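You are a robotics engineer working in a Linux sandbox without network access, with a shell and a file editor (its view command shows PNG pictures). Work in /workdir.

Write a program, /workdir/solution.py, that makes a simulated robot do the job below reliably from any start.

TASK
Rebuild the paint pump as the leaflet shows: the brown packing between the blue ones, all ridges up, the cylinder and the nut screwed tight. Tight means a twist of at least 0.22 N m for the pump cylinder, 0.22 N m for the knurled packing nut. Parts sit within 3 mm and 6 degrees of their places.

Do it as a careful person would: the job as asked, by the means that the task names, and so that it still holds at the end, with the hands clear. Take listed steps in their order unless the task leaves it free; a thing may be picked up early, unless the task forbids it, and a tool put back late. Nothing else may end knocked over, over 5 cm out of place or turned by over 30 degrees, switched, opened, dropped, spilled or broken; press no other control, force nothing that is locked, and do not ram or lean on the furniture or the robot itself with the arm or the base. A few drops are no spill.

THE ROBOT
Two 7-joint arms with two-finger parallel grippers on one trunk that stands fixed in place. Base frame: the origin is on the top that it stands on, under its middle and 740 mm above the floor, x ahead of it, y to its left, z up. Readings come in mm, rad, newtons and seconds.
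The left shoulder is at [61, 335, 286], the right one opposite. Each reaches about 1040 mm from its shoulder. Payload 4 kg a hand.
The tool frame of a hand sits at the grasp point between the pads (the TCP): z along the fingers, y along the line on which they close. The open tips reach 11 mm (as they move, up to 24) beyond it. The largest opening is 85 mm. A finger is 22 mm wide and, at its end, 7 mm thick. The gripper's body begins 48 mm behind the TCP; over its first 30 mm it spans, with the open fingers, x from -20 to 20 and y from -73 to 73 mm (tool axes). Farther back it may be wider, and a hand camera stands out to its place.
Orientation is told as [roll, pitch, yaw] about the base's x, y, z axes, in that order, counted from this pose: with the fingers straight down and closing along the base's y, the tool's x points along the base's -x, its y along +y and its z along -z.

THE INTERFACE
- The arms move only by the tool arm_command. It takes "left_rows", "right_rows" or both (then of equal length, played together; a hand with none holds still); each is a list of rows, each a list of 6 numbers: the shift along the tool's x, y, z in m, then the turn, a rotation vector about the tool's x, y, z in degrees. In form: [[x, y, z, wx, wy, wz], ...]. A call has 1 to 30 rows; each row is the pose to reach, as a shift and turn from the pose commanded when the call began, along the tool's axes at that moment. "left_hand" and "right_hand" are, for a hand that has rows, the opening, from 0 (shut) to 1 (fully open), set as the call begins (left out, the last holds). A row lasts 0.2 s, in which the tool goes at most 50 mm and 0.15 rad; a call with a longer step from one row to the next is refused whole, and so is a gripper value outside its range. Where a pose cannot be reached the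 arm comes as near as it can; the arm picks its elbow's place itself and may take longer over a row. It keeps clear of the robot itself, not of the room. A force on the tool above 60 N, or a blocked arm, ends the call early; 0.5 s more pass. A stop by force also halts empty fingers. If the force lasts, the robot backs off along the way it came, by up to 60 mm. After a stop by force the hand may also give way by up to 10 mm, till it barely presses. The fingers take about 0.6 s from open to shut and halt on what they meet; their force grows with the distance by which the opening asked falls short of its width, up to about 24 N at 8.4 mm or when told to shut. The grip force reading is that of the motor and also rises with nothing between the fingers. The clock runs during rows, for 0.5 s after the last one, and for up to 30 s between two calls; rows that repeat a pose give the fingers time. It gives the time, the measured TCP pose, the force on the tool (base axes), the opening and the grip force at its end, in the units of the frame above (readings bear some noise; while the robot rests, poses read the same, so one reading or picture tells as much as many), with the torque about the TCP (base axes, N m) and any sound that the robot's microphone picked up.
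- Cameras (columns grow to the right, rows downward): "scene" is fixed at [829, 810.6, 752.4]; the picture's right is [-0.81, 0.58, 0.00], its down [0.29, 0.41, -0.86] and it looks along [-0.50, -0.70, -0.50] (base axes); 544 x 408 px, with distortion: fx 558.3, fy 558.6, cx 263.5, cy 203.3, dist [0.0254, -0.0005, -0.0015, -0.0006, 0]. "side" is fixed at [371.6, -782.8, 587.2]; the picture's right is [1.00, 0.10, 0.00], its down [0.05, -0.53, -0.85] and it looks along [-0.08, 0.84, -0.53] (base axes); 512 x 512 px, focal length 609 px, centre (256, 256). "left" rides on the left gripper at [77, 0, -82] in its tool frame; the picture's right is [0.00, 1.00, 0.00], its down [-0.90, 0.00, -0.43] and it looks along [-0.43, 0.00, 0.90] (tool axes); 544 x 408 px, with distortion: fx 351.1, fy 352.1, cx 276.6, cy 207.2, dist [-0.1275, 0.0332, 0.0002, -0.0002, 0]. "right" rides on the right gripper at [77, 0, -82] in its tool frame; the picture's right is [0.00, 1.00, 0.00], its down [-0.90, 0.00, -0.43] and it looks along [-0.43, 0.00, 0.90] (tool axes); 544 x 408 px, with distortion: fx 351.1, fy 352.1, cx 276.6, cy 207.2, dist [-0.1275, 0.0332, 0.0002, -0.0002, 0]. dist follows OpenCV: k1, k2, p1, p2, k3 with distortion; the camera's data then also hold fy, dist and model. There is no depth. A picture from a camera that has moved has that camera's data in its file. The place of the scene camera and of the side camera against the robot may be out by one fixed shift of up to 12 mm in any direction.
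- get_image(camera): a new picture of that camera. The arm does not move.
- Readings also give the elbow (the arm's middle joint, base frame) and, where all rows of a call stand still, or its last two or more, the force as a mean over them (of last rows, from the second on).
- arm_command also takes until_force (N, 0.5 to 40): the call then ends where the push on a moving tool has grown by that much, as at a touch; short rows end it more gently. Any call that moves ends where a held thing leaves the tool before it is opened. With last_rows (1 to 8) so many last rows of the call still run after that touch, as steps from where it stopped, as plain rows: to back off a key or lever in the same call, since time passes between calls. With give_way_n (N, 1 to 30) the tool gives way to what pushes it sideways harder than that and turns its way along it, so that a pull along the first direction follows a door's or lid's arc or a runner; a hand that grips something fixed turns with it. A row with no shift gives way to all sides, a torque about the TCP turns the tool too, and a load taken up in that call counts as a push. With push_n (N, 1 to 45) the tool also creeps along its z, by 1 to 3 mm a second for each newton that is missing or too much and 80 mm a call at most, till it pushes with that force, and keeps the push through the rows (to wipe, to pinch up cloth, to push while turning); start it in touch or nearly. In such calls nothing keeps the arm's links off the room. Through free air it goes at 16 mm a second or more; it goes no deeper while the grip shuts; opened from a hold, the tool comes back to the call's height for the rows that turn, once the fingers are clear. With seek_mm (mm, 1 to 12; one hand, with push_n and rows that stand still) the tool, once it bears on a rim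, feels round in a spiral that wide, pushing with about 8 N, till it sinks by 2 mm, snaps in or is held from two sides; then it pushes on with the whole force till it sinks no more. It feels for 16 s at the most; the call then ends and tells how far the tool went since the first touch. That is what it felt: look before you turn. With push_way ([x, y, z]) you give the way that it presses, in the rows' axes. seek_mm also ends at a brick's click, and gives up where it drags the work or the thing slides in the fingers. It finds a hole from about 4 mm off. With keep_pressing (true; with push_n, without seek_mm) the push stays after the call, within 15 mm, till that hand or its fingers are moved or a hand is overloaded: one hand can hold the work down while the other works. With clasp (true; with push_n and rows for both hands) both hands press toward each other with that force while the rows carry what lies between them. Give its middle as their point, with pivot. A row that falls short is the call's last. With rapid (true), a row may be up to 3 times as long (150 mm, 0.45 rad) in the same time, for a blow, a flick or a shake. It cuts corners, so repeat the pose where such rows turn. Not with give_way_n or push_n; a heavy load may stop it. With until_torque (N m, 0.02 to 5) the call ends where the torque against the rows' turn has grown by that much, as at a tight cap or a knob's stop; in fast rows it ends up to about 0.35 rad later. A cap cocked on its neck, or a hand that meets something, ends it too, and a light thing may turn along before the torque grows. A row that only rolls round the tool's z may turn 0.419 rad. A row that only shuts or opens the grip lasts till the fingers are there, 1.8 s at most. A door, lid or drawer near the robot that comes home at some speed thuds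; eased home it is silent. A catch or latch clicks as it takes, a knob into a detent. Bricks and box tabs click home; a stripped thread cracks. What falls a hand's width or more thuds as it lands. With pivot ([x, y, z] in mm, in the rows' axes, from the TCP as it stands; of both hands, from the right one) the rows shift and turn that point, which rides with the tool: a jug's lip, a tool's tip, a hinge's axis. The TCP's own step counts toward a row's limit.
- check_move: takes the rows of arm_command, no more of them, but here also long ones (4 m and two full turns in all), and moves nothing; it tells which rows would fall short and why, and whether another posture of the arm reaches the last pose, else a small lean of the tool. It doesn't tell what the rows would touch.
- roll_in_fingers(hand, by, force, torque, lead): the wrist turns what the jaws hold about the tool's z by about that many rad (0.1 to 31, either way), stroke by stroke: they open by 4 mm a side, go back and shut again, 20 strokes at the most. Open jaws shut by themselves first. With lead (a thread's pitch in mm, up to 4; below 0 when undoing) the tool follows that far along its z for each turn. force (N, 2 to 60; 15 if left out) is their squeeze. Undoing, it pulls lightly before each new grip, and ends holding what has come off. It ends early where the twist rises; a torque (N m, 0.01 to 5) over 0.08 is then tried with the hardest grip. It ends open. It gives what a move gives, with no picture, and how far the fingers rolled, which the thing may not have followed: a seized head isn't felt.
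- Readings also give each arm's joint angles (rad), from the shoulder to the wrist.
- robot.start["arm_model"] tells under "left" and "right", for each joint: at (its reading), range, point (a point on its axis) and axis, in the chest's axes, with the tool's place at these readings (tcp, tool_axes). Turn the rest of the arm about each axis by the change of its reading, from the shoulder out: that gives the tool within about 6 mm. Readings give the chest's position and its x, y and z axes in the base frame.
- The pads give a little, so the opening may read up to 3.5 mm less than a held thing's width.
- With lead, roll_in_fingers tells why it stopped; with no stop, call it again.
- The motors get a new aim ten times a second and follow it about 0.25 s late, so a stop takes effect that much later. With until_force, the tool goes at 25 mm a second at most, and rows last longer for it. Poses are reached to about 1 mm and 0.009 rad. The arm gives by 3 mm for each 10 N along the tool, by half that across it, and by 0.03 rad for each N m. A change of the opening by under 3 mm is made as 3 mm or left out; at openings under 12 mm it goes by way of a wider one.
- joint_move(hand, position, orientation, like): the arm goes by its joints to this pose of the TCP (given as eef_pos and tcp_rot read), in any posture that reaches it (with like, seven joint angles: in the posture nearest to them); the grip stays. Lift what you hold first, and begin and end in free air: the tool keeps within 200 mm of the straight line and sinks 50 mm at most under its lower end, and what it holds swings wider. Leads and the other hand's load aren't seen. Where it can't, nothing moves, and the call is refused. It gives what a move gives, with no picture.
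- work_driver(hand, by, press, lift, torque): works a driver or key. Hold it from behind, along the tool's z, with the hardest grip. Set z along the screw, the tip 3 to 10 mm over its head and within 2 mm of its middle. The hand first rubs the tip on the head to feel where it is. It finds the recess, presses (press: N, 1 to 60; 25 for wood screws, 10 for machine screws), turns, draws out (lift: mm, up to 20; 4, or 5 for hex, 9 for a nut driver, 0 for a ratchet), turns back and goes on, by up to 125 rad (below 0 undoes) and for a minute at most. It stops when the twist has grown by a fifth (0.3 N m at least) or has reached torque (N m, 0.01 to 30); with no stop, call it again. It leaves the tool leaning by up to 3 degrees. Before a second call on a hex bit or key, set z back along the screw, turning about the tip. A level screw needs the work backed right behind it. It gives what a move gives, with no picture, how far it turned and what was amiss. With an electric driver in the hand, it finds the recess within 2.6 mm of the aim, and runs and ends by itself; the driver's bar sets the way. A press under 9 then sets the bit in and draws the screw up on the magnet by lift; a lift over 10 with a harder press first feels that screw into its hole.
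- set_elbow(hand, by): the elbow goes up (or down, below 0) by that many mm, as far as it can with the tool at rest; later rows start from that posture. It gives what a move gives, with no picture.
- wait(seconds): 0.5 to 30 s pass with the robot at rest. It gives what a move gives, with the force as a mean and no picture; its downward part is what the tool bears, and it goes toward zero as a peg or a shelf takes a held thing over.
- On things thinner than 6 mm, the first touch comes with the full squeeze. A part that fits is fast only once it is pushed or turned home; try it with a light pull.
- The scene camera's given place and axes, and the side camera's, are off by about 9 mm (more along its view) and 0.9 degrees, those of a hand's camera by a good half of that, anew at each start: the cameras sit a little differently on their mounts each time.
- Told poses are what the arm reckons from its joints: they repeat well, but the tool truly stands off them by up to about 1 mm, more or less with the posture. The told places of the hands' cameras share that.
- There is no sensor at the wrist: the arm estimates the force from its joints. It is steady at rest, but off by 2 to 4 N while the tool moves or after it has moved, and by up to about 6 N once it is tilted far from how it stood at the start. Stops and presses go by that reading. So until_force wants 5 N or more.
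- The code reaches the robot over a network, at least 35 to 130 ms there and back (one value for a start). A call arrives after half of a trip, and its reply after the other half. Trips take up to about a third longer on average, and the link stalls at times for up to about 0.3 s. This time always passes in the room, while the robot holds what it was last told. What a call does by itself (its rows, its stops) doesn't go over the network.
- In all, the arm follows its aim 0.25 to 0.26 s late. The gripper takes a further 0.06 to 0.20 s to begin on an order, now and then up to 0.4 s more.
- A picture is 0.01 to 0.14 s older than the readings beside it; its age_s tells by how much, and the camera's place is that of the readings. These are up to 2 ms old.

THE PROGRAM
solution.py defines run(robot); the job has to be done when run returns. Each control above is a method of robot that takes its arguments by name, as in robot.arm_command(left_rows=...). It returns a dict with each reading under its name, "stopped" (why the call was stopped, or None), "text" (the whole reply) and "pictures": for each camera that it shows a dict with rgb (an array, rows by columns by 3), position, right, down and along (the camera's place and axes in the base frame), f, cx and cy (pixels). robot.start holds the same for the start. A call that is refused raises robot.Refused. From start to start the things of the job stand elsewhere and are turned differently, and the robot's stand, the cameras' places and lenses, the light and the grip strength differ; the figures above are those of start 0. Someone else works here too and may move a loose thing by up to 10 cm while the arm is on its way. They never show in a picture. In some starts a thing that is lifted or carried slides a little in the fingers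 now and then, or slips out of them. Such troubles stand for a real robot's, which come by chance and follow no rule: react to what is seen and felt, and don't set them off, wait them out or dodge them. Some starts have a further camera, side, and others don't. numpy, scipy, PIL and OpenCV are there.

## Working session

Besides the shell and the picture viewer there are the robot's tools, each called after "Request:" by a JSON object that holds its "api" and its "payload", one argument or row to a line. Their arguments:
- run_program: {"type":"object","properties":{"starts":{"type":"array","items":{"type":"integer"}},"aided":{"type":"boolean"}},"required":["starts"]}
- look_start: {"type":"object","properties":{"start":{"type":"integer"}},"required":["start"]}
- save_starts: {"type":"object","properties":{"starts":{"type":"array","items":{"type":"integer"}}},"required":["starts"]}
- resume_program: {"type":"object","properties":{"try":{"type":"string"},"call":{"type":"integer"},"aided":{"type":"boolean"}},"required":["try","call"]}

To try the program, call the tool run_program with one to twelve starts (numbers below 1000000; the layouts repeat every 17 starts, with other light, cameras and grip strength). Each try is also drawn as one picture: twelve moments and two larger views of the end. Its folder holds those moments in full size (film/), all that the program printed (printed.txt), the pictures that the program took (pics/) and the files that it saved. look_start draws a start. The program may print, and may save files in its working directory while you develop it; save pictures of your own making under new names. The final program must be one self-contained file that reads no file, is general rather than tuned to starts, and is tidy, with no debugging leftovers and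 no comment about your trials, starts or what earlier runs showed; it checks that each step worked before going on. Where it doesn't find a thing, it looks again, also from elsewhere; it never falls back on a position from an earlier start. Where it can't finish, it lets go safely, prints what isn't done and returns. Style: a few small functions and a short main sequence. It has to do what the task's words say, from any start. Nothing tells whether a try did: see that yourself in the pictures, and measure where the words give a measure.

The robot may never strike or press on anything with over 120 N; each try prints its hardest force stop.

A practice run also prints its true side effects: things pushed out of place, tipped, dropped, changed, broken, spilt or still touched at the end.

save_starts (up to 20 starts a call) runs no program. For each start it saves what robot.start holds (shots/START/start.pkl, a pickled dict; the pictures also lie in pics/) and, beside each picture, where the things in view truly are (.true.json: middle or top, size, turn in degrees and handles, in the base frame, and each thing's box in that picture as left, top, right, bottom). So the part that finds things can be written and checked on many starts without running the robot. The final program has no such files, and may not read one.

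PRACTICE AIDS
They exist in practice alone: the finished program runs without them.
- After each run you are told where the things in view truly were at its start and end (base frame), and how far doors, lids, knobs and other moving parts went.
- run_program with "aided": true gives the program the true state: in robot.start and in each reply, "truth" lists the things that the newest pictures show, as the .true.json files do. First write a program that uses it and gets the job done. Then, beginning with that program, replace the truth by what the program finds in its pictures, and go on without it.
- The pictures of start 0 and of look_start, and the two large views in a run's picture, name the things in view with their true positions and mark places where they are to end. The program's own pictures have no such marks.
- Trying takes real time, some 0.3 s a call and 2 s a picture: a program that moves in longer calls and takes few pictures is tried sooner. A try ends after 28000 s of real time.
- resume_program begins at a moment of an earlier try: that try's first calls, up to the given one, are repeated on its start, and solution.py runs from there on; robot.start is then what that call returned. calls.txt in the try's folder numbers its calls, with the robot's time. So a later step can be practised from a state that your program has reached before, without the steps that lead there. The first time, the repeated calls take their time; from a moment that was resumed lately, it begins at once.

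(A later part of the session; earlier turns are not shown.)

```bash
cd /workdir && cat dev/src/g_survey.py
```

```text
# ---------------------------------------------------------------- finding things

def is_teal(colours):
    red, green, blue = np.moveaxis(colours, -1, 0)
    return (green > 1.3 * red) & (blue > 1.1 * red) & (green > blue)


def vise_guess(view):
    """The place of the largest teal patch in a picture."""
    count, _, stats, middles = cv2.connectedComponentsWithStats(is_teal(view.blurred).astype(np.uint8))
    return at(view.on_level(middles[1 + stats[1:, cv2.CC_STAT_AREA].argmax()], 12), 0) if count > 1 else None


def plate_bearing(view, vise):
    """The bearing of the short sides of the vise's plate, which stands square to the bench."""
    def share(side, margin):
        steps = np.linspace(-1, 1, 21)[:, None]
        deep, long = (57 + margin) * toward(side), (70 + margin) * toward(side + np.pi / 2)
        rim = np.vstack([steps * deep + long, steps * deep - long, steps * long + deep, steps * long - deep])
        return is_teal(view.colours(at(vise, 8) + rim)).mean()

    return max(circle(360)[:180], key=lambda side: sum(share(side, -m) - share(side, m) for m in (2, 4, 7)))


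def calibrate(arm):
    """Look at the empty housing from several sides to learn how the camera sits and where the pump is."""
    def stances(side, distance, turn, off):
        return arm.viewpoints(at(foot, 45), distance, (0.0, 0.15), [side + turn], off)

    tour = ((300, 0, (0, 0)), (260, -0.9, (0.4, -0.3)), (185, -0.9, (-0.3, -0.1)),
            (260, 0.9, (-0.4, -0.3)), (185, 0.9, (0.35, -0.1)), (180, 0, (0, 0)))
    foot, views, edges = arm.cell.vise, [], []
    side = min(SIDES, key=lambda side: sum(min([s.cost for s in stances(side, *stop)] + [20]) for stop in tour))
    for stop in tour:
        with suppress(NoWay):
            arm.travel(stances(side, *stop))
            view = arm.look()
            fix = locate(view, HOUSING, foot, 15 if views else 35, rise=16 if len(views) < 2 else 4)
            if fix.score > 0.5:
                views.append(view)
                edges.append(view.edges_near(HOUSING, fix.foot, fix.axes, 2))
                arm.mount, foot, misfit = solve_mount(views, edges, arm.mount, foot)
            note('cal', fix.foot, round(fix.score, 2), arm.mount[:3], np.degrees(arm.mount[3:]), foot, views and round(misfit, 3))
    if len(views) < 4 or misfit > 0.6:
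        raise Trouble(f"the {arm.hand} camera can't make out the housing")
    arm.mount, arm.pump, _ = solve_mount(views, [v.edges_near(HOUSING, foot, np.eye(3), 1.5) for v in views], arm.mount, foot)
    note('calibrated', arm.hand, arm.mount[:3], np.degrees(arm.mount[3:]), arm.pump, _)
    return views


def leaflet_edge(views, vise, facing):
    """The best fit of the leaflet's front edge, white behind dark, across a bearing: score, middle, bearing."""
    depths, offsets = np.arange(110, 320, 3.0), np.arange(-450, 451, 10.0)
    points = vise + depths[:, None, None] * toward(facing) + offsets[:, None] * toward(facing + np.pi / 2)
    votes = []
    for view in views:
        light = view.colours(points).min(axis=2)
        step = np.log(np.maximum(light[3:-1], light[4:]) / np.maximum(light[:-4], light[1:-3]))
        votes.append(np.nan_to_num(np.clip(step, 0, 0.6) - 0.2))
    score = cv2.blur(np.sum(votes, axis=0).clip(-0.2, 0.4), (43, 1))
    row, column = np.unravel_index(score.argmax(), score.shape)
    return score[row, column], points[row + 2, column], facing


def circles(view, shape, level, middle, reach, count=10):
    """The places near middle where a picture shows a circle like the top of a shape whose foot is at level."""
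    radius, height = shape.edges[0]
    steps = np.arange(-reach - radius, reach + radius, 1.2)
    points = at(middle, level + height) + steps[:, None, None] * LEFT + steps[:, None] * AHEAD
    pixels = view.project(points).astype(np.float32)
    plan = cv2.remap(view.smooth, pixels[..., 0], pixels[..., 1], cv2.INTER_LINEAR)
    slope = cv2.Sobel(plan, -1, 1, 0, scale=0.125) + 1j * cv2.Sobel(plan, -1, 0, 1, scale=0.125)
    turn = (slope ** 2).sum(axis=2) / ((np.abs(slope) ** 2).sum(axis=2) + 16) * view.shows(pixels)
    n = int(radius / 1.2) + 3
    offset = 1.2 * (np.arange(-n, n + 1) + 1j * np.arange(-n, n + 1)[:, None])
    kernel = np.exp(2j * np.angle(offset) - (np.abs(offset) - radius) ** 2)
    score = cv2.filter2D(turn.real.copy(), -1, kernel.real) + cv2.filter2D(turn.imag.copy(), -1, kernel.imag)
    peaks = np.argwhere((score == cv2.dilate(score, np.ones((9, 9)))) & (score > 0.15 * np.abs(kernel).sum()))
    return [at(points[i, j], level) for i, j in sorted(peaks, key=lambda peak: -score[tuple(peak)])[:count]]


def likeness(view, part, foot):
    """How well the colour round a part's top agrees with its own, from 0 to 1. Glare pales it."""
    radius, height = part.shape.edges[0]
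    colours, inside = (np.log(view.colours(foot + height * UP + r * toward(circle(32)))) for r in (radius - 2.5, radius - 7))
    if part.tint is BLACK:
        return float(((inside - colours).mean(axis=1) > 0.35).sum() / max((~np.isnan(colours[:, 0])).sum(), 12))
    tints, tint = -np.diff(colours[~np.isnan(colours[:, 0])]), np.array(part.tint)
    nearest = np.clip(tints @ tint / (tint @ tint), 0.25 if part.tint == GOLD else 0.6, 1.5)[:, None] * tint
    return float(np.exp(-(length(tints - nearest) / 0.2) ** 2).sum() / max(len(tints), 12))


def sightings(views, part, level, vise, middle, reach):
    """The places near middle where the views may show a part, as rows of x, y, z and score, the best first."""
    found = [np.zeros(4)]
    for foot in (foot for view in views for foot in circles(view, part.shape, level, middle, reach)):
        if apart(foot, vise) > 55 and all(apart(foot, other) > 2 for other in found):
            scores = [view.match(part.shape, foot, 2)[0] * (0.3 + 0.7 * min(1.3 * likeness(view, part, foot), 1))
                      for view in views if view.shows(view.project(foot + part.shape.height * UP))]
            found.append(np.r_[foot, np.mean(sorted(scores + [0.3, 0])[-2:])])
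    return np.array(sorted(found, key=lambda row: -row[3]))


def match_board(board, seen):
    """Lay a board's pattern over the sightings of its parts; gives their mean score and each part's foot."""
    best, clear = (0, {}), [part for part in board if part in seen]
    for anchor in clear:
        for x, y, _, _ in seen[anchor][:3]:
            feet = {part: [x, y, part.laid] + spin(UP, circle(720)) @ at(np.subtract(place, board[anchor]), 0)
                    for part, place in board.items()}
            score = np.mean([(seen[part][:, 3] * np.exp(-(length(feet[part][:, None] - seen[part][:, :3]) / 5) ** 2)).max(axis=1)
                             for part in clear], axis=0)
            if score.max() > best[0]:
                best = score.max(), {part: feet[part][score.argmax()] for part in board}
    return best


def glance(arm, point, distance, sides=SIDES):
    """A view of a point, in a list that is empty if the arm can't get there."""
    with suppress(NoWay):
        arm.travel(arm.viewpoints(point, distance, sides=sides))
        return [arm.look()]
    return []


def find_vise(cell):
    """Find the housing; gives the arm that saw it, its view and the bearing of the plate."""
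    for camera in ("scene", "side", "left", "right"):
        guess = vise_guess(View(cell.robot.start["pictures"][camera])) if camera in cell.robot.start["pictures"] else None
        if guess is not None:
            arm = min(cell.arms.values(), key=lambda arm: apart(SHOULDER[arm.hand], guess) + apart(arm.tcp, guess))
            cell.vise = guess
            for view in glance(arm, guess, 430):
                fix = locate(view, HOUSING, guess, 70, rise=12)
                note('vise', guess, fix.foot, fix.score)
                if fix.score > 0.55:
                    cell.vise = at(fix.foot, 0)
                    return arm, view, plate_bearing(view, fix.foot)
    raise Trouble("the vise is not to be seen")


def find_leaflet(cell, views, plate):
    """The leaflet stands between the vise and the wall; both are to be kept clear of."""
    fits = [leaflet_edge(views, cell.vise, plate + half + turn) for half in (0, np.pi) for turn in np.linspace(-0.4, 0.4, 41)]
    score, middle, facing = max(fits, key=lambda fit: fit[0])
    note('leaflet', score, middle, np.degrees(facing), np.degrees(plate))
    if score > 0.15:
        cell.back = toward(plate) * np.sign(np.cos(facing - plate))
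        half, slope = 215 * toward(facing + np.pi / 2), 0.58 * toward(facing) + UP
        cell.leaflet = np.vstack([beads(middle - half + z * slope, middle + half + z * slope, 16) + [*12 * toward(facing), 0]
                                  for z in np.arange(0, 266, 26.0)])
    return score > 0.15


def find_parts(cell, views):
    """The ball and the rod are too faint from afar; they are found by their board."""
    seen = {part: sightings(views, part, part.laid, cell.vise, cell.vise, 420) for part in PARTS if part not in (BALL, ROD)}
    fits = [match_board(board, seen) for board in BOARDS] + [(seen[p][0, 3], {p: seen[p][0, :3]}) for p in (CYLINDER, NUT)]
    note('parts', [round(f[0], 2) for f in fits], {p.name[-8:]: f.round() for _, feet in fits for p, f in feet.items()})
    for score, feet in fits:
        if score > (0.45 if len(feet) > 1 else 0.6):
            cell.loose.update(feet)
    return len(cell.loose) == len(PARTS)


def survey(cell):
    """Find the vise, the leaflet and the parts, and calibrate both hands' cameras."""
    def look_round(found):
        for turn, reach in product((0, 0.7, -0.7), (230, -230)):
            if found():
                return
            for either in (arm, arm.other) if turn and cell.back.any() else (arm,):
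                if cell.back.any():
                    either.other.park()
                views.extend(glance(either, cell.vise + reach * toward(plate + np.pi / 2 + turn), 400))
        if not found():
            raise Trouble("not all things of the job are to be seen")

    arm, view, plate = find_vise(cell)
    views = [view]
    look_round(lambda: len(views) > 2 and find_leaflet(cell, views, plate))
    arm.other.park()
    views += calibrate(arm)[:4]
    cell.vise, cell.busy = arm.pump, arm
    for view in views:
        view.remount(arm.mount)
    find_leaflet(cell, views, plate)
    look_round(lambda: find_parts(cell, views))
    arm.park()
    calibrate(arm.other)
    cell.busy = arm.other


def search(arm, part):
    """Look for a part on the pegs, the boards and the bench, farther and farther from where it was last."""
    cell, views = arm.cell, []
    middle, others = cell.loose[part], [foot for other, foot in cell.loose.items() if other is not part]
    for spread, distance, count in ((60, 270, 3), (200, 340, 5), (380, 400, 8)):
        for side in circle(count):
            views += glance(arm, at(middle + spread * toward(side), 20 + part.shape.height / 2), distance)
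            if len(views) > 2:
                rows = [row for level in {0, BOARD_TOP, part.laid} for row in sightings(views, part, level, cell.vise, middle, spread + 90)]
                best = max((row for row in rows if all(apart(row, foot) > 10 for foot in others)), key=lambda row: row[3])
                note('search', part.name, best)
                if best[3] > (0.4 if part is ROD else 0.55):
                    cell.loose[part] = best[:3]
                    return
    raise Trouble(f"the {part.name} is not to be found")
```

```bash
cd /workdir && cat dev/src/h_job.py; cat mk.sh; cat dev/log.py
```

```text
# ---------------------------------------------------------------- picking and placing

LEANS = (0.0, -0.12, 0.12, -0.24, 0.24, 0.36, -0.36, 0.5)
FEELING = np.vstack([np.zeros((2, 3)), 1.1 * toward(circle(6)), 2.2 * toward(circle(8))])  # offsets to try


def held_foot(part, axes, foot):
    """Where a part's foot is to lie in the tool's frame: near the low corner of leaning pads,
    and with the fingertips clear of what it stands on."""
    slope, floor = axes[2, 0], BOARD_TOP - foot[2] if foot[2] > BOARD_TOP + 5 else 0
    tips = max(part.grip, floor + 1.3) + 4 * abs(slope)
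    return tip_reach(part.width) * UP - np.clip(50 * slope, -6, 6) * AHEAD - tips * axes[2]


def load_of(part, axes, held):
    radius, height = part.shape.radius, part.shape.height
    inset = min(0.6 * radius, height / 2)
    return Load(held, held + (inset - part.slack) * axes[2], held + (height - inset) * axes[2], radius, part.width)


def pick_way(part, foot, held, axes):
    """Poses from well over a part down to the grasp."""
    grasp = foot - axes @ held
    close = grasp + (part.slack + 20) * UP
    return [(close - share * 85 * axes[:, 2], axes) for share in (1, 0.66, 0.33, 0)] + [(grasp, axes)]


def place_way(part, pump, held, axes):
    """Poses from over the pump down to where a part is let go."""
    return [(at(pump, z) - axes @ held, axes) for z in (part.rim + part.slack + 25, part.let_go)]


def grasps(arm, part, lean, alone=False):
    """The stances over a part from which an arm can take it."""
    foot, leaning = arm.cell.loose[part], hand_axes(0, lean)
    held = held_foot(part, leaning, foot)
    space = arm.space(part.opening, load_of(part, leaning, held), [part], alone)
    return arm.stances(space, lambda axes: pick_way(part, foot, held, axes), [lean])


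def plans(cell, part):
    """The arms and leans with which a part can be both taken and fitted, the best first."""
    found = []
    for lean, arm in product(LEANS, cell.arms.values()):
        held = held_foot(part, hand_axes(0, lean), cell.loose[part])
        space = arm.space(part.opening, load_of(part, hand_axes(0, lean), held), [part, HOUSING], alone=True)
        picks = grasps(arm, part, lean, alone=True)
        places = picks and arm.stances(space, lambda axes: place_way(part, cell.vise, held, axes), [lean])
        if places:
            found.append(((30 if part is SEAT else 16) * abs(lean) + (arm is not cell.busy) + picks[0].cost + places[0].cost, arm, lean))
    return [plan[1:] for plan in sorted(found, key=lambda plan: plan[0])]


def spot(arm, part, reach):
    """Find a part close to where it is taken to be; gives the way down to it."""
    view, axes = arm.look(), arm.aim[1]
    fix = locate(view, part.shape, arm.cell.loose[part], reach)
    note('spot', part.name, fix.foot, (fix.foot - arm.cell.loose[part]).round(1), round(fix.score, 2), round(likeness(view, part, fix.foot), 2))
    if fix.score < (0.35 if part is ROD else 0.45):
        raise Lost(f"the {part.name} is not where it was")
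    arm.cell.loose[part] = fix.foot
    return [tcp for tcp, _ in pick_way(part, fix.foot, held_foot(part, axes, fix.foot), axes)]


def pick(arm, part):
    """From a stance over a part, take it and lift it."""
    arm.move(spot(arm, part, 12)[-2])
    hover, *_, close, grasp = spot(arm, part, 3)
    if not arm.settle(grasp, step=5, until_force=9):
        raise Lost(f"the fingers met something over the {part.name}")
    held = (arm.cell.loose[part] - arm.tcp) @ arm.axes * [1, 0, 1]
    arm.grip(0, rows=4)
    if abs(arm.width + 0.5 - part.width) > 2.5:
        raise Lost(f"the fingers missed the {part.name}")
    arm.load = load_of(part, arm.aim[1], held)
    arm.move(close, step=6, hold=0)
    arm.move(hover)


def check_hold(arm, part):
    """See whether the held part has slid. The picture leaves its distance in doubt; things mostly slide down."""
    if part is BALL:
        return
    view, (radius, height) = arm.look(), part.shape.edges[0]
    foot = view.tcp + view.tool_axes @ arm.load.foot
    fix = locate(view, part.shape, foot - (part.slack / 2 - 2) * UP, 4, rise=part.slack / 2 + 2, lean=0.02)
    top = fix.foot + height * fix.axes[:, 2]
    slide, ray, along = top - height * UP - foot, unit(top - view.eye), np.cross(view.tool_axes[:, 1], UP)
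    slide -= np.clip(slide @ along / (ray @ along), -55 / radius, 55 / radius) * ray
    note('inhand', part.name, arm.load.foot, slide @ view.tool_axes, np.degrees(fix.axes[:2, 2]).round(1), round(fix.score, 2))
    if fix.score < 0.35:
        raise NoWay(f"the {part.name} sits askew in the fingers")
    if length(slide) > 2.5:
        held = arm.load.foot + slide @ view.tool_axes * [1, 0, 1]
        arm.load = load_of(part, arm.aim[1], held)._replace(width=arm.load.width)


def place(arm, part):
    """Carry the held part to the pump and lower it, feeling for the way in."""
    def over(place, z):
        return at(place, z) - arm.aim[1] @ arm.load.foot

    check_hold(arm, part)
    space = arm.space(part.opening, without=[HOUSING])
    arm.travel(arm.stances(space, lambda axes: place_way(part, arm.pump, arm.load.foot, axes), [arm.lean]))
    for offset in FEELING:
        if not offset.any():
            arm.move(place_way(part, arm.pump, arm.load.foot, arm.aim[1])[0][0])
            check_hold(arm, part)
        if arm.settle(over(arm.pump + offset, part.rim + 3), step=5, until_force=9):
            arm.move(arm.aim[0] - (part.rim + 3 - part.let_go) * UP, step=2.5, until_force=6)
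        foot = arm.tcp + arm.axes @ arm.load.foot
        note('lowered', part.name, foot - at(arm.pump, 0), offset)
        if foot[2] < part.past:
            return
        arm.move(over(foot, max(part.rim, foot[2]) + 3), step=10, hold=0)
    arm.move(over(arm.pump, part.rim + part.slack + 25))
    raise NoWay(f"the {part.name} does not go in")


def put_back(arm, part, foot):
    """Set the held part down where it came from, or else below the hand."""
    with suppress(NoWay):
        space = arm.space(part.opening)
        axes = arm.travel(arm.stances(space, lambda axes: pick_way(part, foot, arm.load.foot, axes), [arm.lean])).axes
        arm.settle(pick_way(part, foot, arm.load.foot, axes)[-2][0])
    arm.move(at(arm.aim[0], -(arm.axes @ arm.load.foot)[2] - 3), step=4, until_force=6)


def transfer(arm, part, lean):
    """Take a part to the pump. However that ends, the hand is left empty and the part's last place is noted."""
    cell, origin = arm.cell, None
    arm.other.park()
    cell.busy = arm
    arm.grip(part.opening)
    arm.travel(grasps(arm, part, lean))
    try:
        pick(arm, part)
        origin = cell.loose.pop(part)
        place(arm, part)
    except NoWay:
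        if arm.load is not NO_LOAD:
            put_back(arm, part, cell.loose.pop(part, origin))
        raise
    finally:
        foot = arm.tcp + arm.axes @ arm.load.foot
        cell.loose.setdefault(part, at(foot, part.laid if origin is not None and apart(foot, origin) < 5 else 0))
        arm.withdraw(part.width + 9)


def seated(arm, part, level):
    """Whether a part is seen to sit in the pump at a height; in doubt it is looked at from other sides."""
    foot, sides = at(arm.pump, level), SIDES
    for _ in range(3):
        for view in glance(arm, foot + part.shape.height * UP, 190 if part.rim < 100 and part is not CYLINDER else 210, sides):
            shape = SEAT_HOLE if part is SEAT else part.shape
            note('inspect', part.name, locate(view, shape, foot, 3).foot - foot, round(view.match(shape, foot, 1)[0], 2), round(likeness(view, part, foot), 2))
            if view.match(shape, foot, 1)[0] >= part.clear and (part.tint == STEEL or likeness(view, part, foot) > 0.2):
                return True
            sides = sides[np.cos(sides - bearing(view.tool_axes[:, 0])) < 0.7]
    return False


def fit(cell, part):
    """Bring a part into the pump. Where a plan fails the next is tried; a part that is gone is looked for."""
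    level, failed = part.home + THREAD_TRAVEL * (part in STROKES), 0
    for _ in range(10):
        choices = plans(cell, part)
        if not choices:
            raise Trouble(f"no hand can take the {part.name} where it lies")
        arm, lean = choices[failed % len(choices)]
        try:
            transfer(arm, part, lean)
        except NoWay as trouble:
            print(f"Trying another way: {trouble}.")
            failed += 1
            continue
        except Lost as trouble:
            print(f"Looking again: {trouble}.")
        if apart(cell.loose[part], cell.vise) < 45:
            cell.top = max(cell.top, level + part.shape.height)
            if seated(arm, part, level):
                del cell.loose[part]
                return
        search(arm, part)
    raise Trouble(f"the {part.name} can't be brought into the pump")


# ---------------------------------------------------------------- screwing

STROKES = {CYLINDER: 9, NUT: 7}  # to run them down their threads
STROKE, THREAD_TRAVEL, PITCH, TORQUE = 2.8, 6.3, 2, 0.28


def stroke(arm, opening):
    """Grip, turn clockwise while following the thread down, let go and turn back."""
    tcp, axes = arm.aim
    turns = [axes @ spin(UP, angle) for angle in np.linspace(0, STROKE, 8)]
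    arm.through([(tcp, axes)] * 3 + [(tcp - UP, a) for a in turns + turns[-1:]], 0)
    arm.through([(tcp - UP, turns[-1])] * 2 + [(tcp, a) for a in turns[::-1]], opening)


def screw(arm, part):
    """Run a part down its thread and tighten it; tells whether the twist reached TORQUE."""
    def way(axes):
        return [(tcp + 70 * UP, axes)] + [(tcp, axes @ spin(UP, angle)) for angle in np.linspace(0, STROKE, 8)]

    tcp = at(arm.pump, part.home + part.grip + tip_reach(part.width))
    arm.grip(part.opening)
    axes = arm.travel(arm.stances(arm.space(without=[HOUSING]), way)).axes
    try:
        for strokes in (STROKES[part], 2, 2, 4):
            arm.settle(tcp, axes=axes, step=20, opening=part.opening)
            for _ in range(strokes):
                stroke(arm, part.opening)
            arm.move(arm.aim[0], axes @ spin(UP, STROKE / 2 - 0.4))
            reply = arm.call("roll_in_fingers", hand=arm.hand, by=0.5, force=30, lead=PITCH, torque=TORQUE)
            arm.aim = arm.tcp, arm.axes
            if "rose to the torque" in reply["text"]:
                return True
        return False
    finally:
        arm.withdraw(part.opening)


def tighten(cell, part):
    for arm in (cell.busy, cell.busy.other):
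        with suppress(NoWay):
            arm.other.park()
            cell.busy = arm
            if screw(arm, part) and seated(arm, part, part.home):
                return
    raise Trouble(f"the {part.name} is not both down and tight")


def run(robot):
    cell, done = Cell(robot), 0
    try:
        survey(cell)
        for done, part in enumerate(PARTS):
            fit(cell, part)
            if part in STROKES:
                tighten(cell, part)
        print("The pump is rebuilt.")
    except (Trouble, robot.Refused) as trouble:
        print(f"Stopped: {trouble}. Not done: {', '.join(part.name for part in PARTS[done:])}.")
    for arm in cell.arms.values():
        arm.park()
#!/bin/bash
# ./mk.sh [dev]  : build solution.py from the sources (+ stdin); dev adds the logging wrapper
cd /workdir; cat dev/src/[a-h]_*.py - > /tmp/sol.py
if [ "$1" = dev ]; then cat /tmp/sol.py dev/log.py > solution.py; else grep -v '^ *note(' /tmp/sol.py > solution.py; fi
python3 -c "import ast;ast.parse(open('solution.py').read())"


import pickle as _pickle, time as _time, traceback as _tb
np.set_printoptions(precision=2, suppress=True, linewidth=220)
_LOG = open('log.txt', 'w', buffering=1)
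def note(*a): print('   #', *a, file=_LOG)
class _Logged:
    def __init__(s, r):
        s.r, s.start, s.Refused, s.n, s.k, s.t0, s.state, s.h, s.truth = r, r.start, r.Refused, 0, 0, _time.time(), r.start, 'left', r.start.get('truth')
        _pickle.dump(dict(r.start), open('start.pkl', 'wb'))
    def get_image(s, camera):
        r = s.r.get_image(camera=camera); s.n += 1; s.k += 1; s.truth = r.get('truth')
        m = {h: a.mount for h, a in _CELL[0].arms.items()}
        _pickle.dump((r['pictures'][camera], {k: v for k, v in r.items() if k != 'pictures'}, {k: v for k, v in s.state.items() if k != 'pictures'}, m), open(f'p{s.n:03d}_{camera}_.pkl', 'wb'))
        print(f'{s.k:4d} picture', s.n, camera, file=_LOG); return r
    def __getattr__(s, name):
        def f(**k):
            try: r = getattr(s.r, name)(**k)
            except s.Refused as e:
                print('     REFUSED', name, str(e)[:300], {a: np.round(b, 2).tolist() for a, b in k.items() if a in ('position', 'orientation', 'like')}, file=_LOG); raise
            s.state = r; s.k += 1
            h = s.h = k.get('hand') or ('left' if 'left_rows' in k else 'right' if 'right_rows' in k else s.h)
            extra = [l for l in r['text'].split('\n') if l.strip() and not l.startswith(('left_', 'right_', 'chest', 'clock', 'left joints allow', 'right joints allow'))]
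            like = ['like', np.round(np.array(k['like']) - r[h + '_joint angles'], 1).tolist()] if 'like' in k and np.abs(np.array(k['like']) - r[h + '_joint angles']).max() > .15 else []
            print(f"{s.k:4d} {_time.time()-s.t0:5.0f} {r['clock']:6.1f} {name[:5]} {h[0]}", r[h+'_eef_pos'], np.round(r[h+'_tcp_rot'],2).tolist(), 'w', r[h+'_gripper_width'], r[h+'_finger_force'], 'F', r[h+'_force'], 'q', np.round(r[h+'_joint angles'], 1).tolist(), *like, *[e[:330] for e in extra], file=_LOG)
            return r
        return f
_CELL = []
_init = Cell.__init__
def _cinit(self, robot):
    _CELL.append(self); _init(self, robot)
Cell.__init__ = _cinit
_fit = fit
def fit(cell, part):
    d = dict(vise=cell.vise, back=cell.back, leaflet=cell.leaflet, top=cell.top, loose={p.name: f for p, f in cell.loose.items()}, busy=cell.busy.hand,
             arms={h: (a.mount, a.pump) for h, a in cell.arms.items()})
    _pickle.dump(d, open(f'cell_{PARTS.index(part):02d}_{cell.robot.k}.pkl', 'wb')); note('fit', part.name, 'after call', cell.robot.k)
    _fit(cell, part)
_run = run
def run(robot):
    try: _run(_Logged(robot))
    except Exception: print(_tb.format_exc()[-900:]); note(_tb.format_exc())
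```

Request:
{"api": "run_program", "payload": {
  "starts": [6,8,14,15,16,19,20,28],
  "aided": true
}}

```text
start 6: the program ran to its end; ended at 405 s after 203 calls; force stops 2, the hardest at 60 N; side effects: none; picture: runs/029_start6/film.png
truly, at the start (base frame, mm): valve seat middle [274.0, -124.0, 22.0], turned 88.0 degrees; valve ball middle [271.0, -194.0, 26.0], turned 88.0 degrees; ball guide middle [268.0, -264.0, 21.0], turned 88.0 degrees; black seal middle [205.0, -146.0, 21.0], turned 88.0 degrees; piston rod middle [200.0, -236.0, 70.0], turned 88.0 degrees; green gland middle [258.0, 327.0, 22.0], turned 78.0 degrees; blue packing middle [162.0, 214.0, 21.0], turned 78.0 degrees; brown packing middle [244.0, 263.0, 21.0], turned 78.0 degrees; blue packing middle [175.0, 278.0, 21.0], turned 78.0 degrees; brass gland middle [189.0, 341.0, 23.0], turned 78.0 degrees; pump cylinder middle [69.0, -188.0, 52.0], turned 105.0 degrees; knurled packing nut middle [6.0, 101.0, 13.0], turned 94.0 degrees; valve parts board middle [236.0, -193.0, 15.0], turned 88.0 degrees; packing board middle [210.0, 271.0, 11.0], turned 78.0 degrees
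truly, at the end (base frame, mm): valve seat middle [115.0, 30.0, 41.0], turned 101.0 degrees; valve ball middle [115.0, 30.0, 49.0], turned 162.0 degrees; ball guide middle [115.0, 30.0, 56.0], turned 88.0 degrees; black seal middle [115.0, 30.0, 40.0], turned 148.0 degrees; piston rod middle [52.0, 15.0, 13.0], turned -159.0 degrees; green gland middle [258.0, 327.0, 22.0], turned 78.0 degrees; blue packing middle [162.0, 214.0, 21.0], turned 78.0 degrees; brown packing middle [244.0, 263.0, 21.0], turned 78.0 degrees; blue packing middle [175.0, 278.0, 21.0], turned 78.0 degrees; brass gland middle [189.0, 341.0, 23.0], turned 78.0 degrees; pump cylinder middle [115.0, 30.0, 94.0], turned 46.0 degrees; knurled packing nut middle [6.0, 101.0, 13.0], turned 94.0 degrees
Looking again: the part slipped out of the left hand.
Looking again: the piston rod is not where it was.
Looking again: the piston rod is not where it was.
Stopped: no hand can take the piston rod where it lies. Not done: piston rod, green gland, lower blue packing, brown packing, upper blue packing, brass gland, packing nut.

start 8: the program ran to its end; ended at 829 s after 361 calls; force stops 0; side effects: none; picture: runs/029_start8/film.png
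truly, at the start (base frame, mm): valve seat middle [244.0, -208.0, 22.0], turned 93.0 degrees; valve ball middle [248.0, -278.0, 26.0], turned 93.0 degrees; ball guide middle [252.0, -348.0, 21.0], turned 93.0 degrees; black seal middle [178.0, -237.0, 21.0], turned 93.0 degrees; piston rod middle [181.0, -327.0, 70.0], turned 93.0 degrees; green gland middle [254.0, 257.0, 22.0], turned 93.0 degrees; blue packing middle [192.0, 124.0, 21.0], turned 93.0 degrees; brown packing middle [258.0, 193.0, 21.0], turned 93.0 degrees; blue packing middle [188.0, 189.0, 21.0], turned 93.0 degrees; brass gland middle [184.0, 254.0, 23.0], turned 93.0 degrees; pump cylinder middle [-8.0, -189.0, 52.0], turned 100.0 degrees; knurled packing nut middle [89.0, 56.0, 13.0], turned 72.0 degrees; packing board middle [223.0, 191.0, 11.0], turned 93.0 degrees; valve parts board middle [213.0, -280.0, 15.0], turned 93.0 degrees
truly, at the end (base frame, mm): valve seat middle [115.0, -70.0, 41.0], turned 84.0 degrees; valve ball middle [115.0, -70.0, 49.0], turned 76.0 degrees; ball guide middle [115.0, -70.0, 56.0], turned 169.0 degrees; black seal middle [116.0, -70.0, 40.0], turned 92.0 degrees; piston rod middle [115.0, -70.0, 133.0], turned 79.0 degrees; green gland middle [115.0, -70.0, 127.0], turned 95.0 degrees; blue packing middle [115.0, -70.0, 132.0], turned 94.0 degrees; brown packing middle [115.0, -70.0, 136.0], turned 93.0 degrees; blue packing middle [115.0, -70.0, 140.0], turned 96.0 degrees; brass gland middle [115.0, -70.0, 146.0], turned 95.0 degrees; pump cylinder middle [115.0, -70.0, 94.0], turned 107.0 degrees; knurled packing nut middle [115.0, -70.0, 150.0], turned 41.0 degrees
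The pump is rebuilt.

start 14: the program ran to its end; ended at 686 s after 331 calls; force stops 0; side effects: none; picture: runs/029_start14/film.png
truly, at the start (base frame, mm): valve seat middle [262.0, -147.0, 22.0], turned 99.0 degrees; valve ball middle [273.0, -216.0, 26.0], turned 99.0 degrees; ball guide middle [284.0, -286.0, 21.0], turned 99.0 degrees; black seal middle [199.0, -183.0, 21.0], turned 99.0 degrees; piston rod middle [211.0, -272.0, 70.0], turned 99.0 degrees; green gland middle [248.0, 279.0, 22.0], turned 109.0 degrees; blue packing middle [223.0, 134.0, 21.0], turned 109.0 degrees; brown packing middle [269.0, 218.0, 21.0], turned 109.0 degrees; blue packing middle [202.0, 195.0, 21.0], turned 109.0 degrees; brass gland middle [181.0, 257.0, 23.0], turned 109.0 degrees; pump cylinder middle [48.0, -162.0, 52.0], turned 107.0 degrees; knurled packing nut middle [-30.0, 120.0, 13.0], turned 69.0 degrees; packing board middle [235.0, 207.0, 11.0], turned 109.0 degrees; valve parts board middle [238.0, -222.0, 15.0], turned 99.0 degrees
truly, at the end (base frame, mm): valve ball middle [115.0, 30.0, 49.0], turned 114.0 degrees; ball guide middle [115.0, 30.0, 56.0], turned 129.0 degrees; black seal middle [115.0, 30.0, 40.0], turned 144.0 degrees; piston rod middle [115.0, 29.0, 133.0], turned 99.0 degrees; green gland middle [115.0, 30.0, 127.0], turned 102.0 degrees; blue packing middle [115.0, 29.0, 132.0], turned 132.0 degrees; brown packing middle [115.0, 29.0, 136.0], turned 122.0 degrees; blue packing middle [115.0, 30.0, 140.0], turned 106.0 degrees; brass gland middle [115.0, 30.0, 146.0], turned 111.0 degrees; pump cylinder middle [115.0, 30.0, 94.0], turned 92.0 degrees; knurled packing nut middle [115.0, 30.0, 150.0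], turned 27.0 degrees
Looking again: the packing nut is not where it was.
The pump is rebuilt.

start 15: the program ran to its end; ended at 956 s after 386 calls; force stops 0; side effects: none; picture: runs/029_start15/film.png
truly, at the start (base frame, mm): valve seat middle [247.0, -242.0, 22.0], turned 91.0 degrees; valve ball middle [249.0, -312.0, 26.0], turned 91.0 degrees; ball guide middle [251.0, -382.0, 21.0], turned 91.0 degrees; black seal middle [180.0, -269.0, 21.0], turned 91.0 degrees; piston rod middle [180.0, -359.0, 70.0], turned 91.0 degrees; green gland middle [297.0, 175.0, 22.0], turned 89.0 degrees; blue packing middle [224.0, 46.0, 21.0], turned 89.0 degrees; brown packing middle [296.0, 110.0, 21.0], turned 89.0 degrees; blue packing middle [226.0, 111.0, 21.0], turned 89.0 degrees; brass gland middle [227.0, 176.0, 23.0], turned 89.0 degrees; pump cylinder middle [17.0, -172.0, 52.0], turned 78.0 degrees; knurled packing nut middle [88.0, 114.0, 13.0], turned 71.0 degrees; packing board middle [261.0, 111.0, 11.0], turned 89.0 degrees; valve parts board middle [214.0, -313.0, 15.0], turned 91.0 degrees
truly, at the end (base frame, mm): valve seat middle [115.0, -70.0, 41.0], turned 78.0 degrees; valve ball middle [115.0, -70.0, 49.0], turned 76.0 degrees; ball guide middle [115.0, -70.0, 56.0], turned -149.0 degrees; black seal middle [115.0, -70.0, 40.0], turned 91.0 degrees; piston rod middle [115.0, -70.0, 133.0], turned 167.0 degrees; green gland middle [115.0, -71.0, 127.0], turned 104.0 degrees; blue packing middle [115.0, -70.0, 132.0], turned 109.0 degrees; brown packing middle [116.0, -70.0, 136.0], turned 114.0 degrees; blue packing middle [115.0, -70.0, 140.0], turned 103.0 degrees; brass gland middle [115.0, -70.0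, 146.0], turned 88.0 degrees; pump cylinder middle [115.0, -70.0, 94.0], turned 77.0 degrees; knurled packing nut middle [115.0, -70.0, 150.0], turned 38.0 degrees
The pump is rebuilt.

start 16: the program ran to its end; ended at 699 s after 332 calls; force stops 0; side effects: none; picture: runs/029_start16/film.png
truly, at the start (base frame, mm): valve seat middle [231.0, -258.0, 22.0], turned 107.0 degrees; valve ball middle [251.0, -325.0, 26.0], turned 107.0 degrees; ball guide middle [270.0, -392.0, 21.0], turned 107.0 degrees; black seal middle [173.0, -301.0, 21.0], turned 107.0 degrees; piston rod middle [196.0, -388.0, 70.0], turned 107.0 degrees; green gland middle [207.0, 228.0, 22.0], turned 102.0 degrees; blue packing middle [165.0, 87.0, 21.0], turned 102.0 degrees; brown packing middle [220.0, 165.0, 21.0], turned 102.0 degrees; blue packing middle [152.0, 150.0, 21.0], turned 102.0 degrees; brass gland middle [139.0, 214.0, 23.0], turned 102.0 degrees; pump cylinder middle [-23.0, -207.0, 52.0], turned 88.0 degrees; knurled packing nut middle [-2.0, 122.0, 13.0], turned 91.0 degrees; valve parts board middle [217.0, -335.0, 15.0], turned 107.0 degrees
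truly, at the end (base frame, mm): valve seat middle [115.0, -70.0, 41.0], turned 164.0 degrees; valve ball middle [115.0, -70.0, 49.0], turned 88.0 degrees; ball guide middle [115.0, -70.0, 56.0], turned -149.0 degrees; black seal middle [115.0, -70.0, 40.0], turned 77.0 degrees; piston rod middle [115.0, -70.0, 133.0], turned 106.0 degrees; green gland middle [114.0, -70.0, 127.0], turned 109.0 degrees; blue packing middle [115.0, -70.0, 132.0], turned 74.0 degrees; brown packing middle [115.0, -70.0, 136.0], turned 103.0 degrees; blue packing middle [115.0, -70.0, 140.0], turned 100.0 degrees; brass gland middle [115.0, -70.0, 146.0], turned 99.0 degrees; pump cylinder middle [115.0, -70.0, 94.0], turned 89.0 degrees; knurled packing nut middle [115.0, -70.0, 150.0], turned 20.0 degrees
The pump is rebuilt.

start 19: the program ran to its end; ended at 674 s after 325 calls; force stops 0; side effects: none; picture: runs/029_start19/film.png
truly, at the start (base frame, mm): valve seat middle [288.0, -166.0, 22.0], turned 83.0 degrees; valve ball middle [280.0, -235.0, 26.0], turned 83.0 degrees; ball guide middle [271.0, -305.0, 21.0], turned 83.0 degrees; black seal middle [218.0, -182.0, 21.0], turned 83.0 degrees; piston rod middle [205.0, -271.0, 70.0], turned 83.0 degrees; green gland middle [244.0, 249.0, 22.0], turned 97.0 degrees; blue packing middle [190.0, 111.0, 21.0], turned 97.0 degrees; brown packing middle [252.0, 184.0, 21.0], turned 97.0 degrees; blue packing middle [182.0, 176.0, 21.0], turned 97.0 degrees; brass gland middle [175.0, 241.0, 23.0], turned 97.0 degrees; pump cylinder middle [4.0, -193.0, 52.0], turned 55.0 degrees; knurled packing nut middle [50.0, 88.0, 13.0], turned 81.0 degrees; valve parts board middle [245.0, -231.0, 15.0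], turned 83.0 degrees; packing board middle [217.0, 180.0, 11.0], turned 97.0 degrees
truly, at the end (base frame, mm): valve seat middle [115.0, -70.0, 41.0], turned 151.0 degrees; valve ball middle [115.0, -70.0, 49.0], turned 64.0 degrees; ball guide middle [115.0, -70.0, 56.0], turned 53.0 degrees; black seal middle [115.0, -70.0, 40.0], turned 68.0 degrees; piston rod middle [115.0, -70.0, 133.0], turned 83.0 degrees; green gland middle [115.0, -69.0, 127.0], turned 102.0 degrees; blue packing middle [115.0, -70.0, 132.0], turned 100.0 degrees; brown packing middle [115.0, -70.0, 136.0], turned 93.0 degrees; blue packing middle [115.0, -70.0, 140.0], turned 98.0 degrees; brass gland middle [115.0, -70.0, 146.0], turned 100.0 degrees; pump cylinder middle [115.0, -70.0, 94.0], turned 62.0 degrees; knurled packing nut middle [115.0, -70.0, 150.0], turned 48.0 degrees; valve parts board middle [245.0, -231.0, 15.0], turned 83.0 degrees
The pump is rebuilt.

start 20: the program ran to its end; ended at 692 s after 326 calls; force stops 0; side effects: none; picture: runs/029_start20/film.png
truly, at the start (base frame, mm): valve seat middle [135.0, -234.0, 22.0], turned -39.0 degrees; valve ball middle [80.0, -190.0, 26.0], turned -39.0 degrees; ball guide middle [26.0, -146.0, 21.0], turned -39.0 degrees; black seal middle [158.0, -166.0, 21.0], turned -39.0 degrees; piston rod middle [89.0, -108.0, 70.0], turned -39.0 degrees; green gland middle [412.0, -603.0, 22.0], turned -38.0 degrees; blue packing middle [352.0, -468.0, 21.0], turned -38.0 degrees; brown packing middle [361.0, -563.0, 21.0], turned -38.0 degrees; blue packing middle [404.0, -508.0, 21.0], turned -38.0 degrees; brass gland middle [455.0, -548.0, 23.0], turned -38.0 degrees; pump cylinder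 middle [313.0, -151.0, 52.0], turned -28.0 degrees; knurled packing nut middle [518.0, -347.0, 13.0], turned -62.0 degrees; packing board middle [382.0, -536.0, 11.0], turned -38.0 degrees; leaflet middle [427.0, -31.0, 133.0], turned -50.0 degrees
truly, at the end (base frame, mm): valve seat middle [293.0, -315.0, 41.0], turned -20.0 degrees; valve ball middle [293.0, -315.0, 49.0], turned -10.0 degrees; ball guide middle [293.0, -315.0, 56.0], turned -144.0 degrees; black seal middle [294.0, -315.0, 40.0], turned -39.0 degrees; piston rod middle [293.0, -315.0, 133.0], turned -114.0 degrees; green gland middle [294.0, -315.0, 127.0], turned 9.0 degrees; blue packing middle [294.0, -314.0, 132.0], turned -29.0 degrees; brown packing middle [293.0, -314.0, 136.0], turned -11.0 degrees; blue packing middle [293.0, -314.0, 140.0], turned -24.0 degrees; brass gland middle [294.0, -314.0, 146.0], turned -18.0 degrees; pump cylinder middle [293.0, -315.0, 94.0], turned -70.0 degrees; knurled packing nut middle [293.0, -315.0, 150.0], turned -84.0 degrees; leaflet middle [427.0, -31.0, 133.0], turned -50.0 degrees
The pump is rebuilt.

start 28: the program ran to its end; ended at 646 s after 327 calls; force stops 0; side effects: none; picture: runs/029_start28/film.png
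truly, at the start (base frame, mm): valve seat middle [114.0, -237.0, 22.0], turned -64.0 degrees; valve ball middle [84.0, -174.0, 26.0], turned -64.0 degrees; ball guide middle [54.0, -111.0, 21.0], turned -64.0 degrees; black seal middle [165.0, -186.0, 21.0], turned -64.0 degrees; piston rod middle [128.0, -104.0, 70.0], turned -64.0 degrees; green gland middle [374.0, -614.0, 22.0], turned -58.0 degrees; blue packing middle [364.0, -467.0, 21.0], turned -58.0 degrees; brown packing middle [339.0, -559.0, 21.0], turned -58.0 degrees; blue packing middle [399.0, -522.0, 21.0], turned -58.0 degrees; brass gland middle [433.0, -577.0, 23.0], turned -58.0 degrees; pump cylinder middle [292.0, -121.0, 52.0], turned -58.0 degrees; knurled packing nut middle [466.0, -418.0, 13.0], turned -34.0 degrees; packing board middle [369.0, -541.0, 11.0], turned -58.0 degrees; leaflet middle [491.0, -99.0, 133.0], turned -42.0 degrees
truly, at the end (base frame, mm): valve seat middle [293.0, -314.0, 41.0], turned -46.0 degrees; valve ball middle [293.0, -314.0, 49.0], turned -4.0 degrees; ball guide middle [294.0, -315.0, 56.0], turned 25.0 degrees; black seal middle [293.0, -315.0, 40.0], turned -64.0 degrees; piston rod middle [294.0, -315.0, 133.0], turned -124.0 degrees; green gland middle [294.0, -315.0, 127.0], turned -2.0 degrees; blue packing middle [294.0, -314.0, 132.0], turned -8.0 degrees; brown packing middle [294.0, -314.0, 136.0], turned 3.0 degrees; blue packing middle [294.0, -314.0, 140.0], turned -28.0 degrees; brass gland middle [294.0, -315.0, 146.0], turned -13.0 degrees; pump cylinder middle [294.0, -315.0, 94.0], turned -117.0 degrees; knurled packing nut middle [294.0, -315.0, 150.0], turned -41.0 degrees; leaflet middle [491.0, -99.0, 133.0], turned -42.0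 degrees
Looking again: the ball guide is not where it was.
The pump is rebuilt.
```

```bash
cd /workdir && cat dev/story.py; python3 dev/story.py 029 6 piston | cut -c1-260 | tail -60
```

```text
"""story.py run start [part-substring] : condensed log with truth for the part in work"""
import sys; sys.path.insert(0,'/workdir/dev')
import pickle,glob,re,numpy as np
run,s=int(sys.argv[1]),int(sys.argv[2]); keys=sys.argv[3:]
d=f'/workdir/runs/{run:03d}_start{s}'
K={'packing nut':'knurled packing nut','lower blue packing':'blue packing','upper blue packing':'blue packing'}
part=None; tr=''; low=[]
for l in open(d+'/log.txt'):
    w=l.split()
    if l.startswith('   # fit'): part=l[9:l.index(' after')]
    if keys and not (part and any(k in part for k in keys)): continue
    if l.startswith('   # lowered'): low.append(l[l.index('[')+1:l.index(']')].split()[2]); continue
    show=l.startswith('   #') or 'REFUSED' in l or ('stopped' in l and 'changed by as much' not in l) or 'sound' in l or 'out of reach' in l or 'heard' in l
    if show and low: print('     lowered',*low); low=[]
    if len(w)>2 and w[1]=='picture':
        p,r,st,m=pickle.load(open(glob.glob(f'{d}/p{int(w[2]):03d}_*.pkl')[0],'rb'))
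        tr=f'p{w[2]} '+' '.join(f"{np.round(t['centre']).astype(int).tolist()}t{t.get('tilt')}" for t in (r.get('truth') or []) if t['name']==K.get(part,part))
    elif l.startswith('   #'): print('  ',re.sub(r' +',' ',l[5:].strip().replace(part or '@',''))[:110] if not l.startswith('   # fit') else l[5:].strip(),'|',tr); tr=''
    elif show: print(re.sub(r' q \[[^\]]*\]','',l.strip())[:260])
   fit piston rod after call 157 | 
   spot [ 198.66 -236.11 9. ] [0.6 0. 0. ] 0.6 0.03 | p39 [199, -236, 70]t0
   spot [ 199.02 -236.28 9. ] [ 0.4 -0.2 0. ] 0.67 0.01 | p40 [199, -236, 70]t0
   inhand [ -0.29 -0. 118.8 ] [ 0. -0.37 -0.2 ] [ 0.6 -0.8] 0.6 | p41 [200, -236, 202]t0
168   596  352.2 joint l [126.6, -15.4, 321.7] [0.01, 0.01, 2.09] w 0.0 24.2 F [-1.7, -1.0, -1.9] heard: thud stops so far: 2, the hardest at 60 N stopped (left hand): the held thing left the tool; the commanded pose is now the measured one
   search [160.2 112.5 9. 0.39] | p44 [52, 15, 13]t96
   search [340.6 66.1 0. 0.42] | p45 [52, 15, 13]t96
   spot [353.97 61.07 0. ] [13.4 -5. 0. ] 0.08 0.95 | p46 [52, 15, 13]t96
   search [252.8 159.5 9. 0.43] | p49 [52, 15, 13]t96
   spot [251.08 160.92 9. ] [-1.7 1.4 0. ] 0.2 0.69 | p50 [52, 15, 13]t96
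   search [233.4 244.5 9. 0.42] | p53 [52, 15, 13]t96
```

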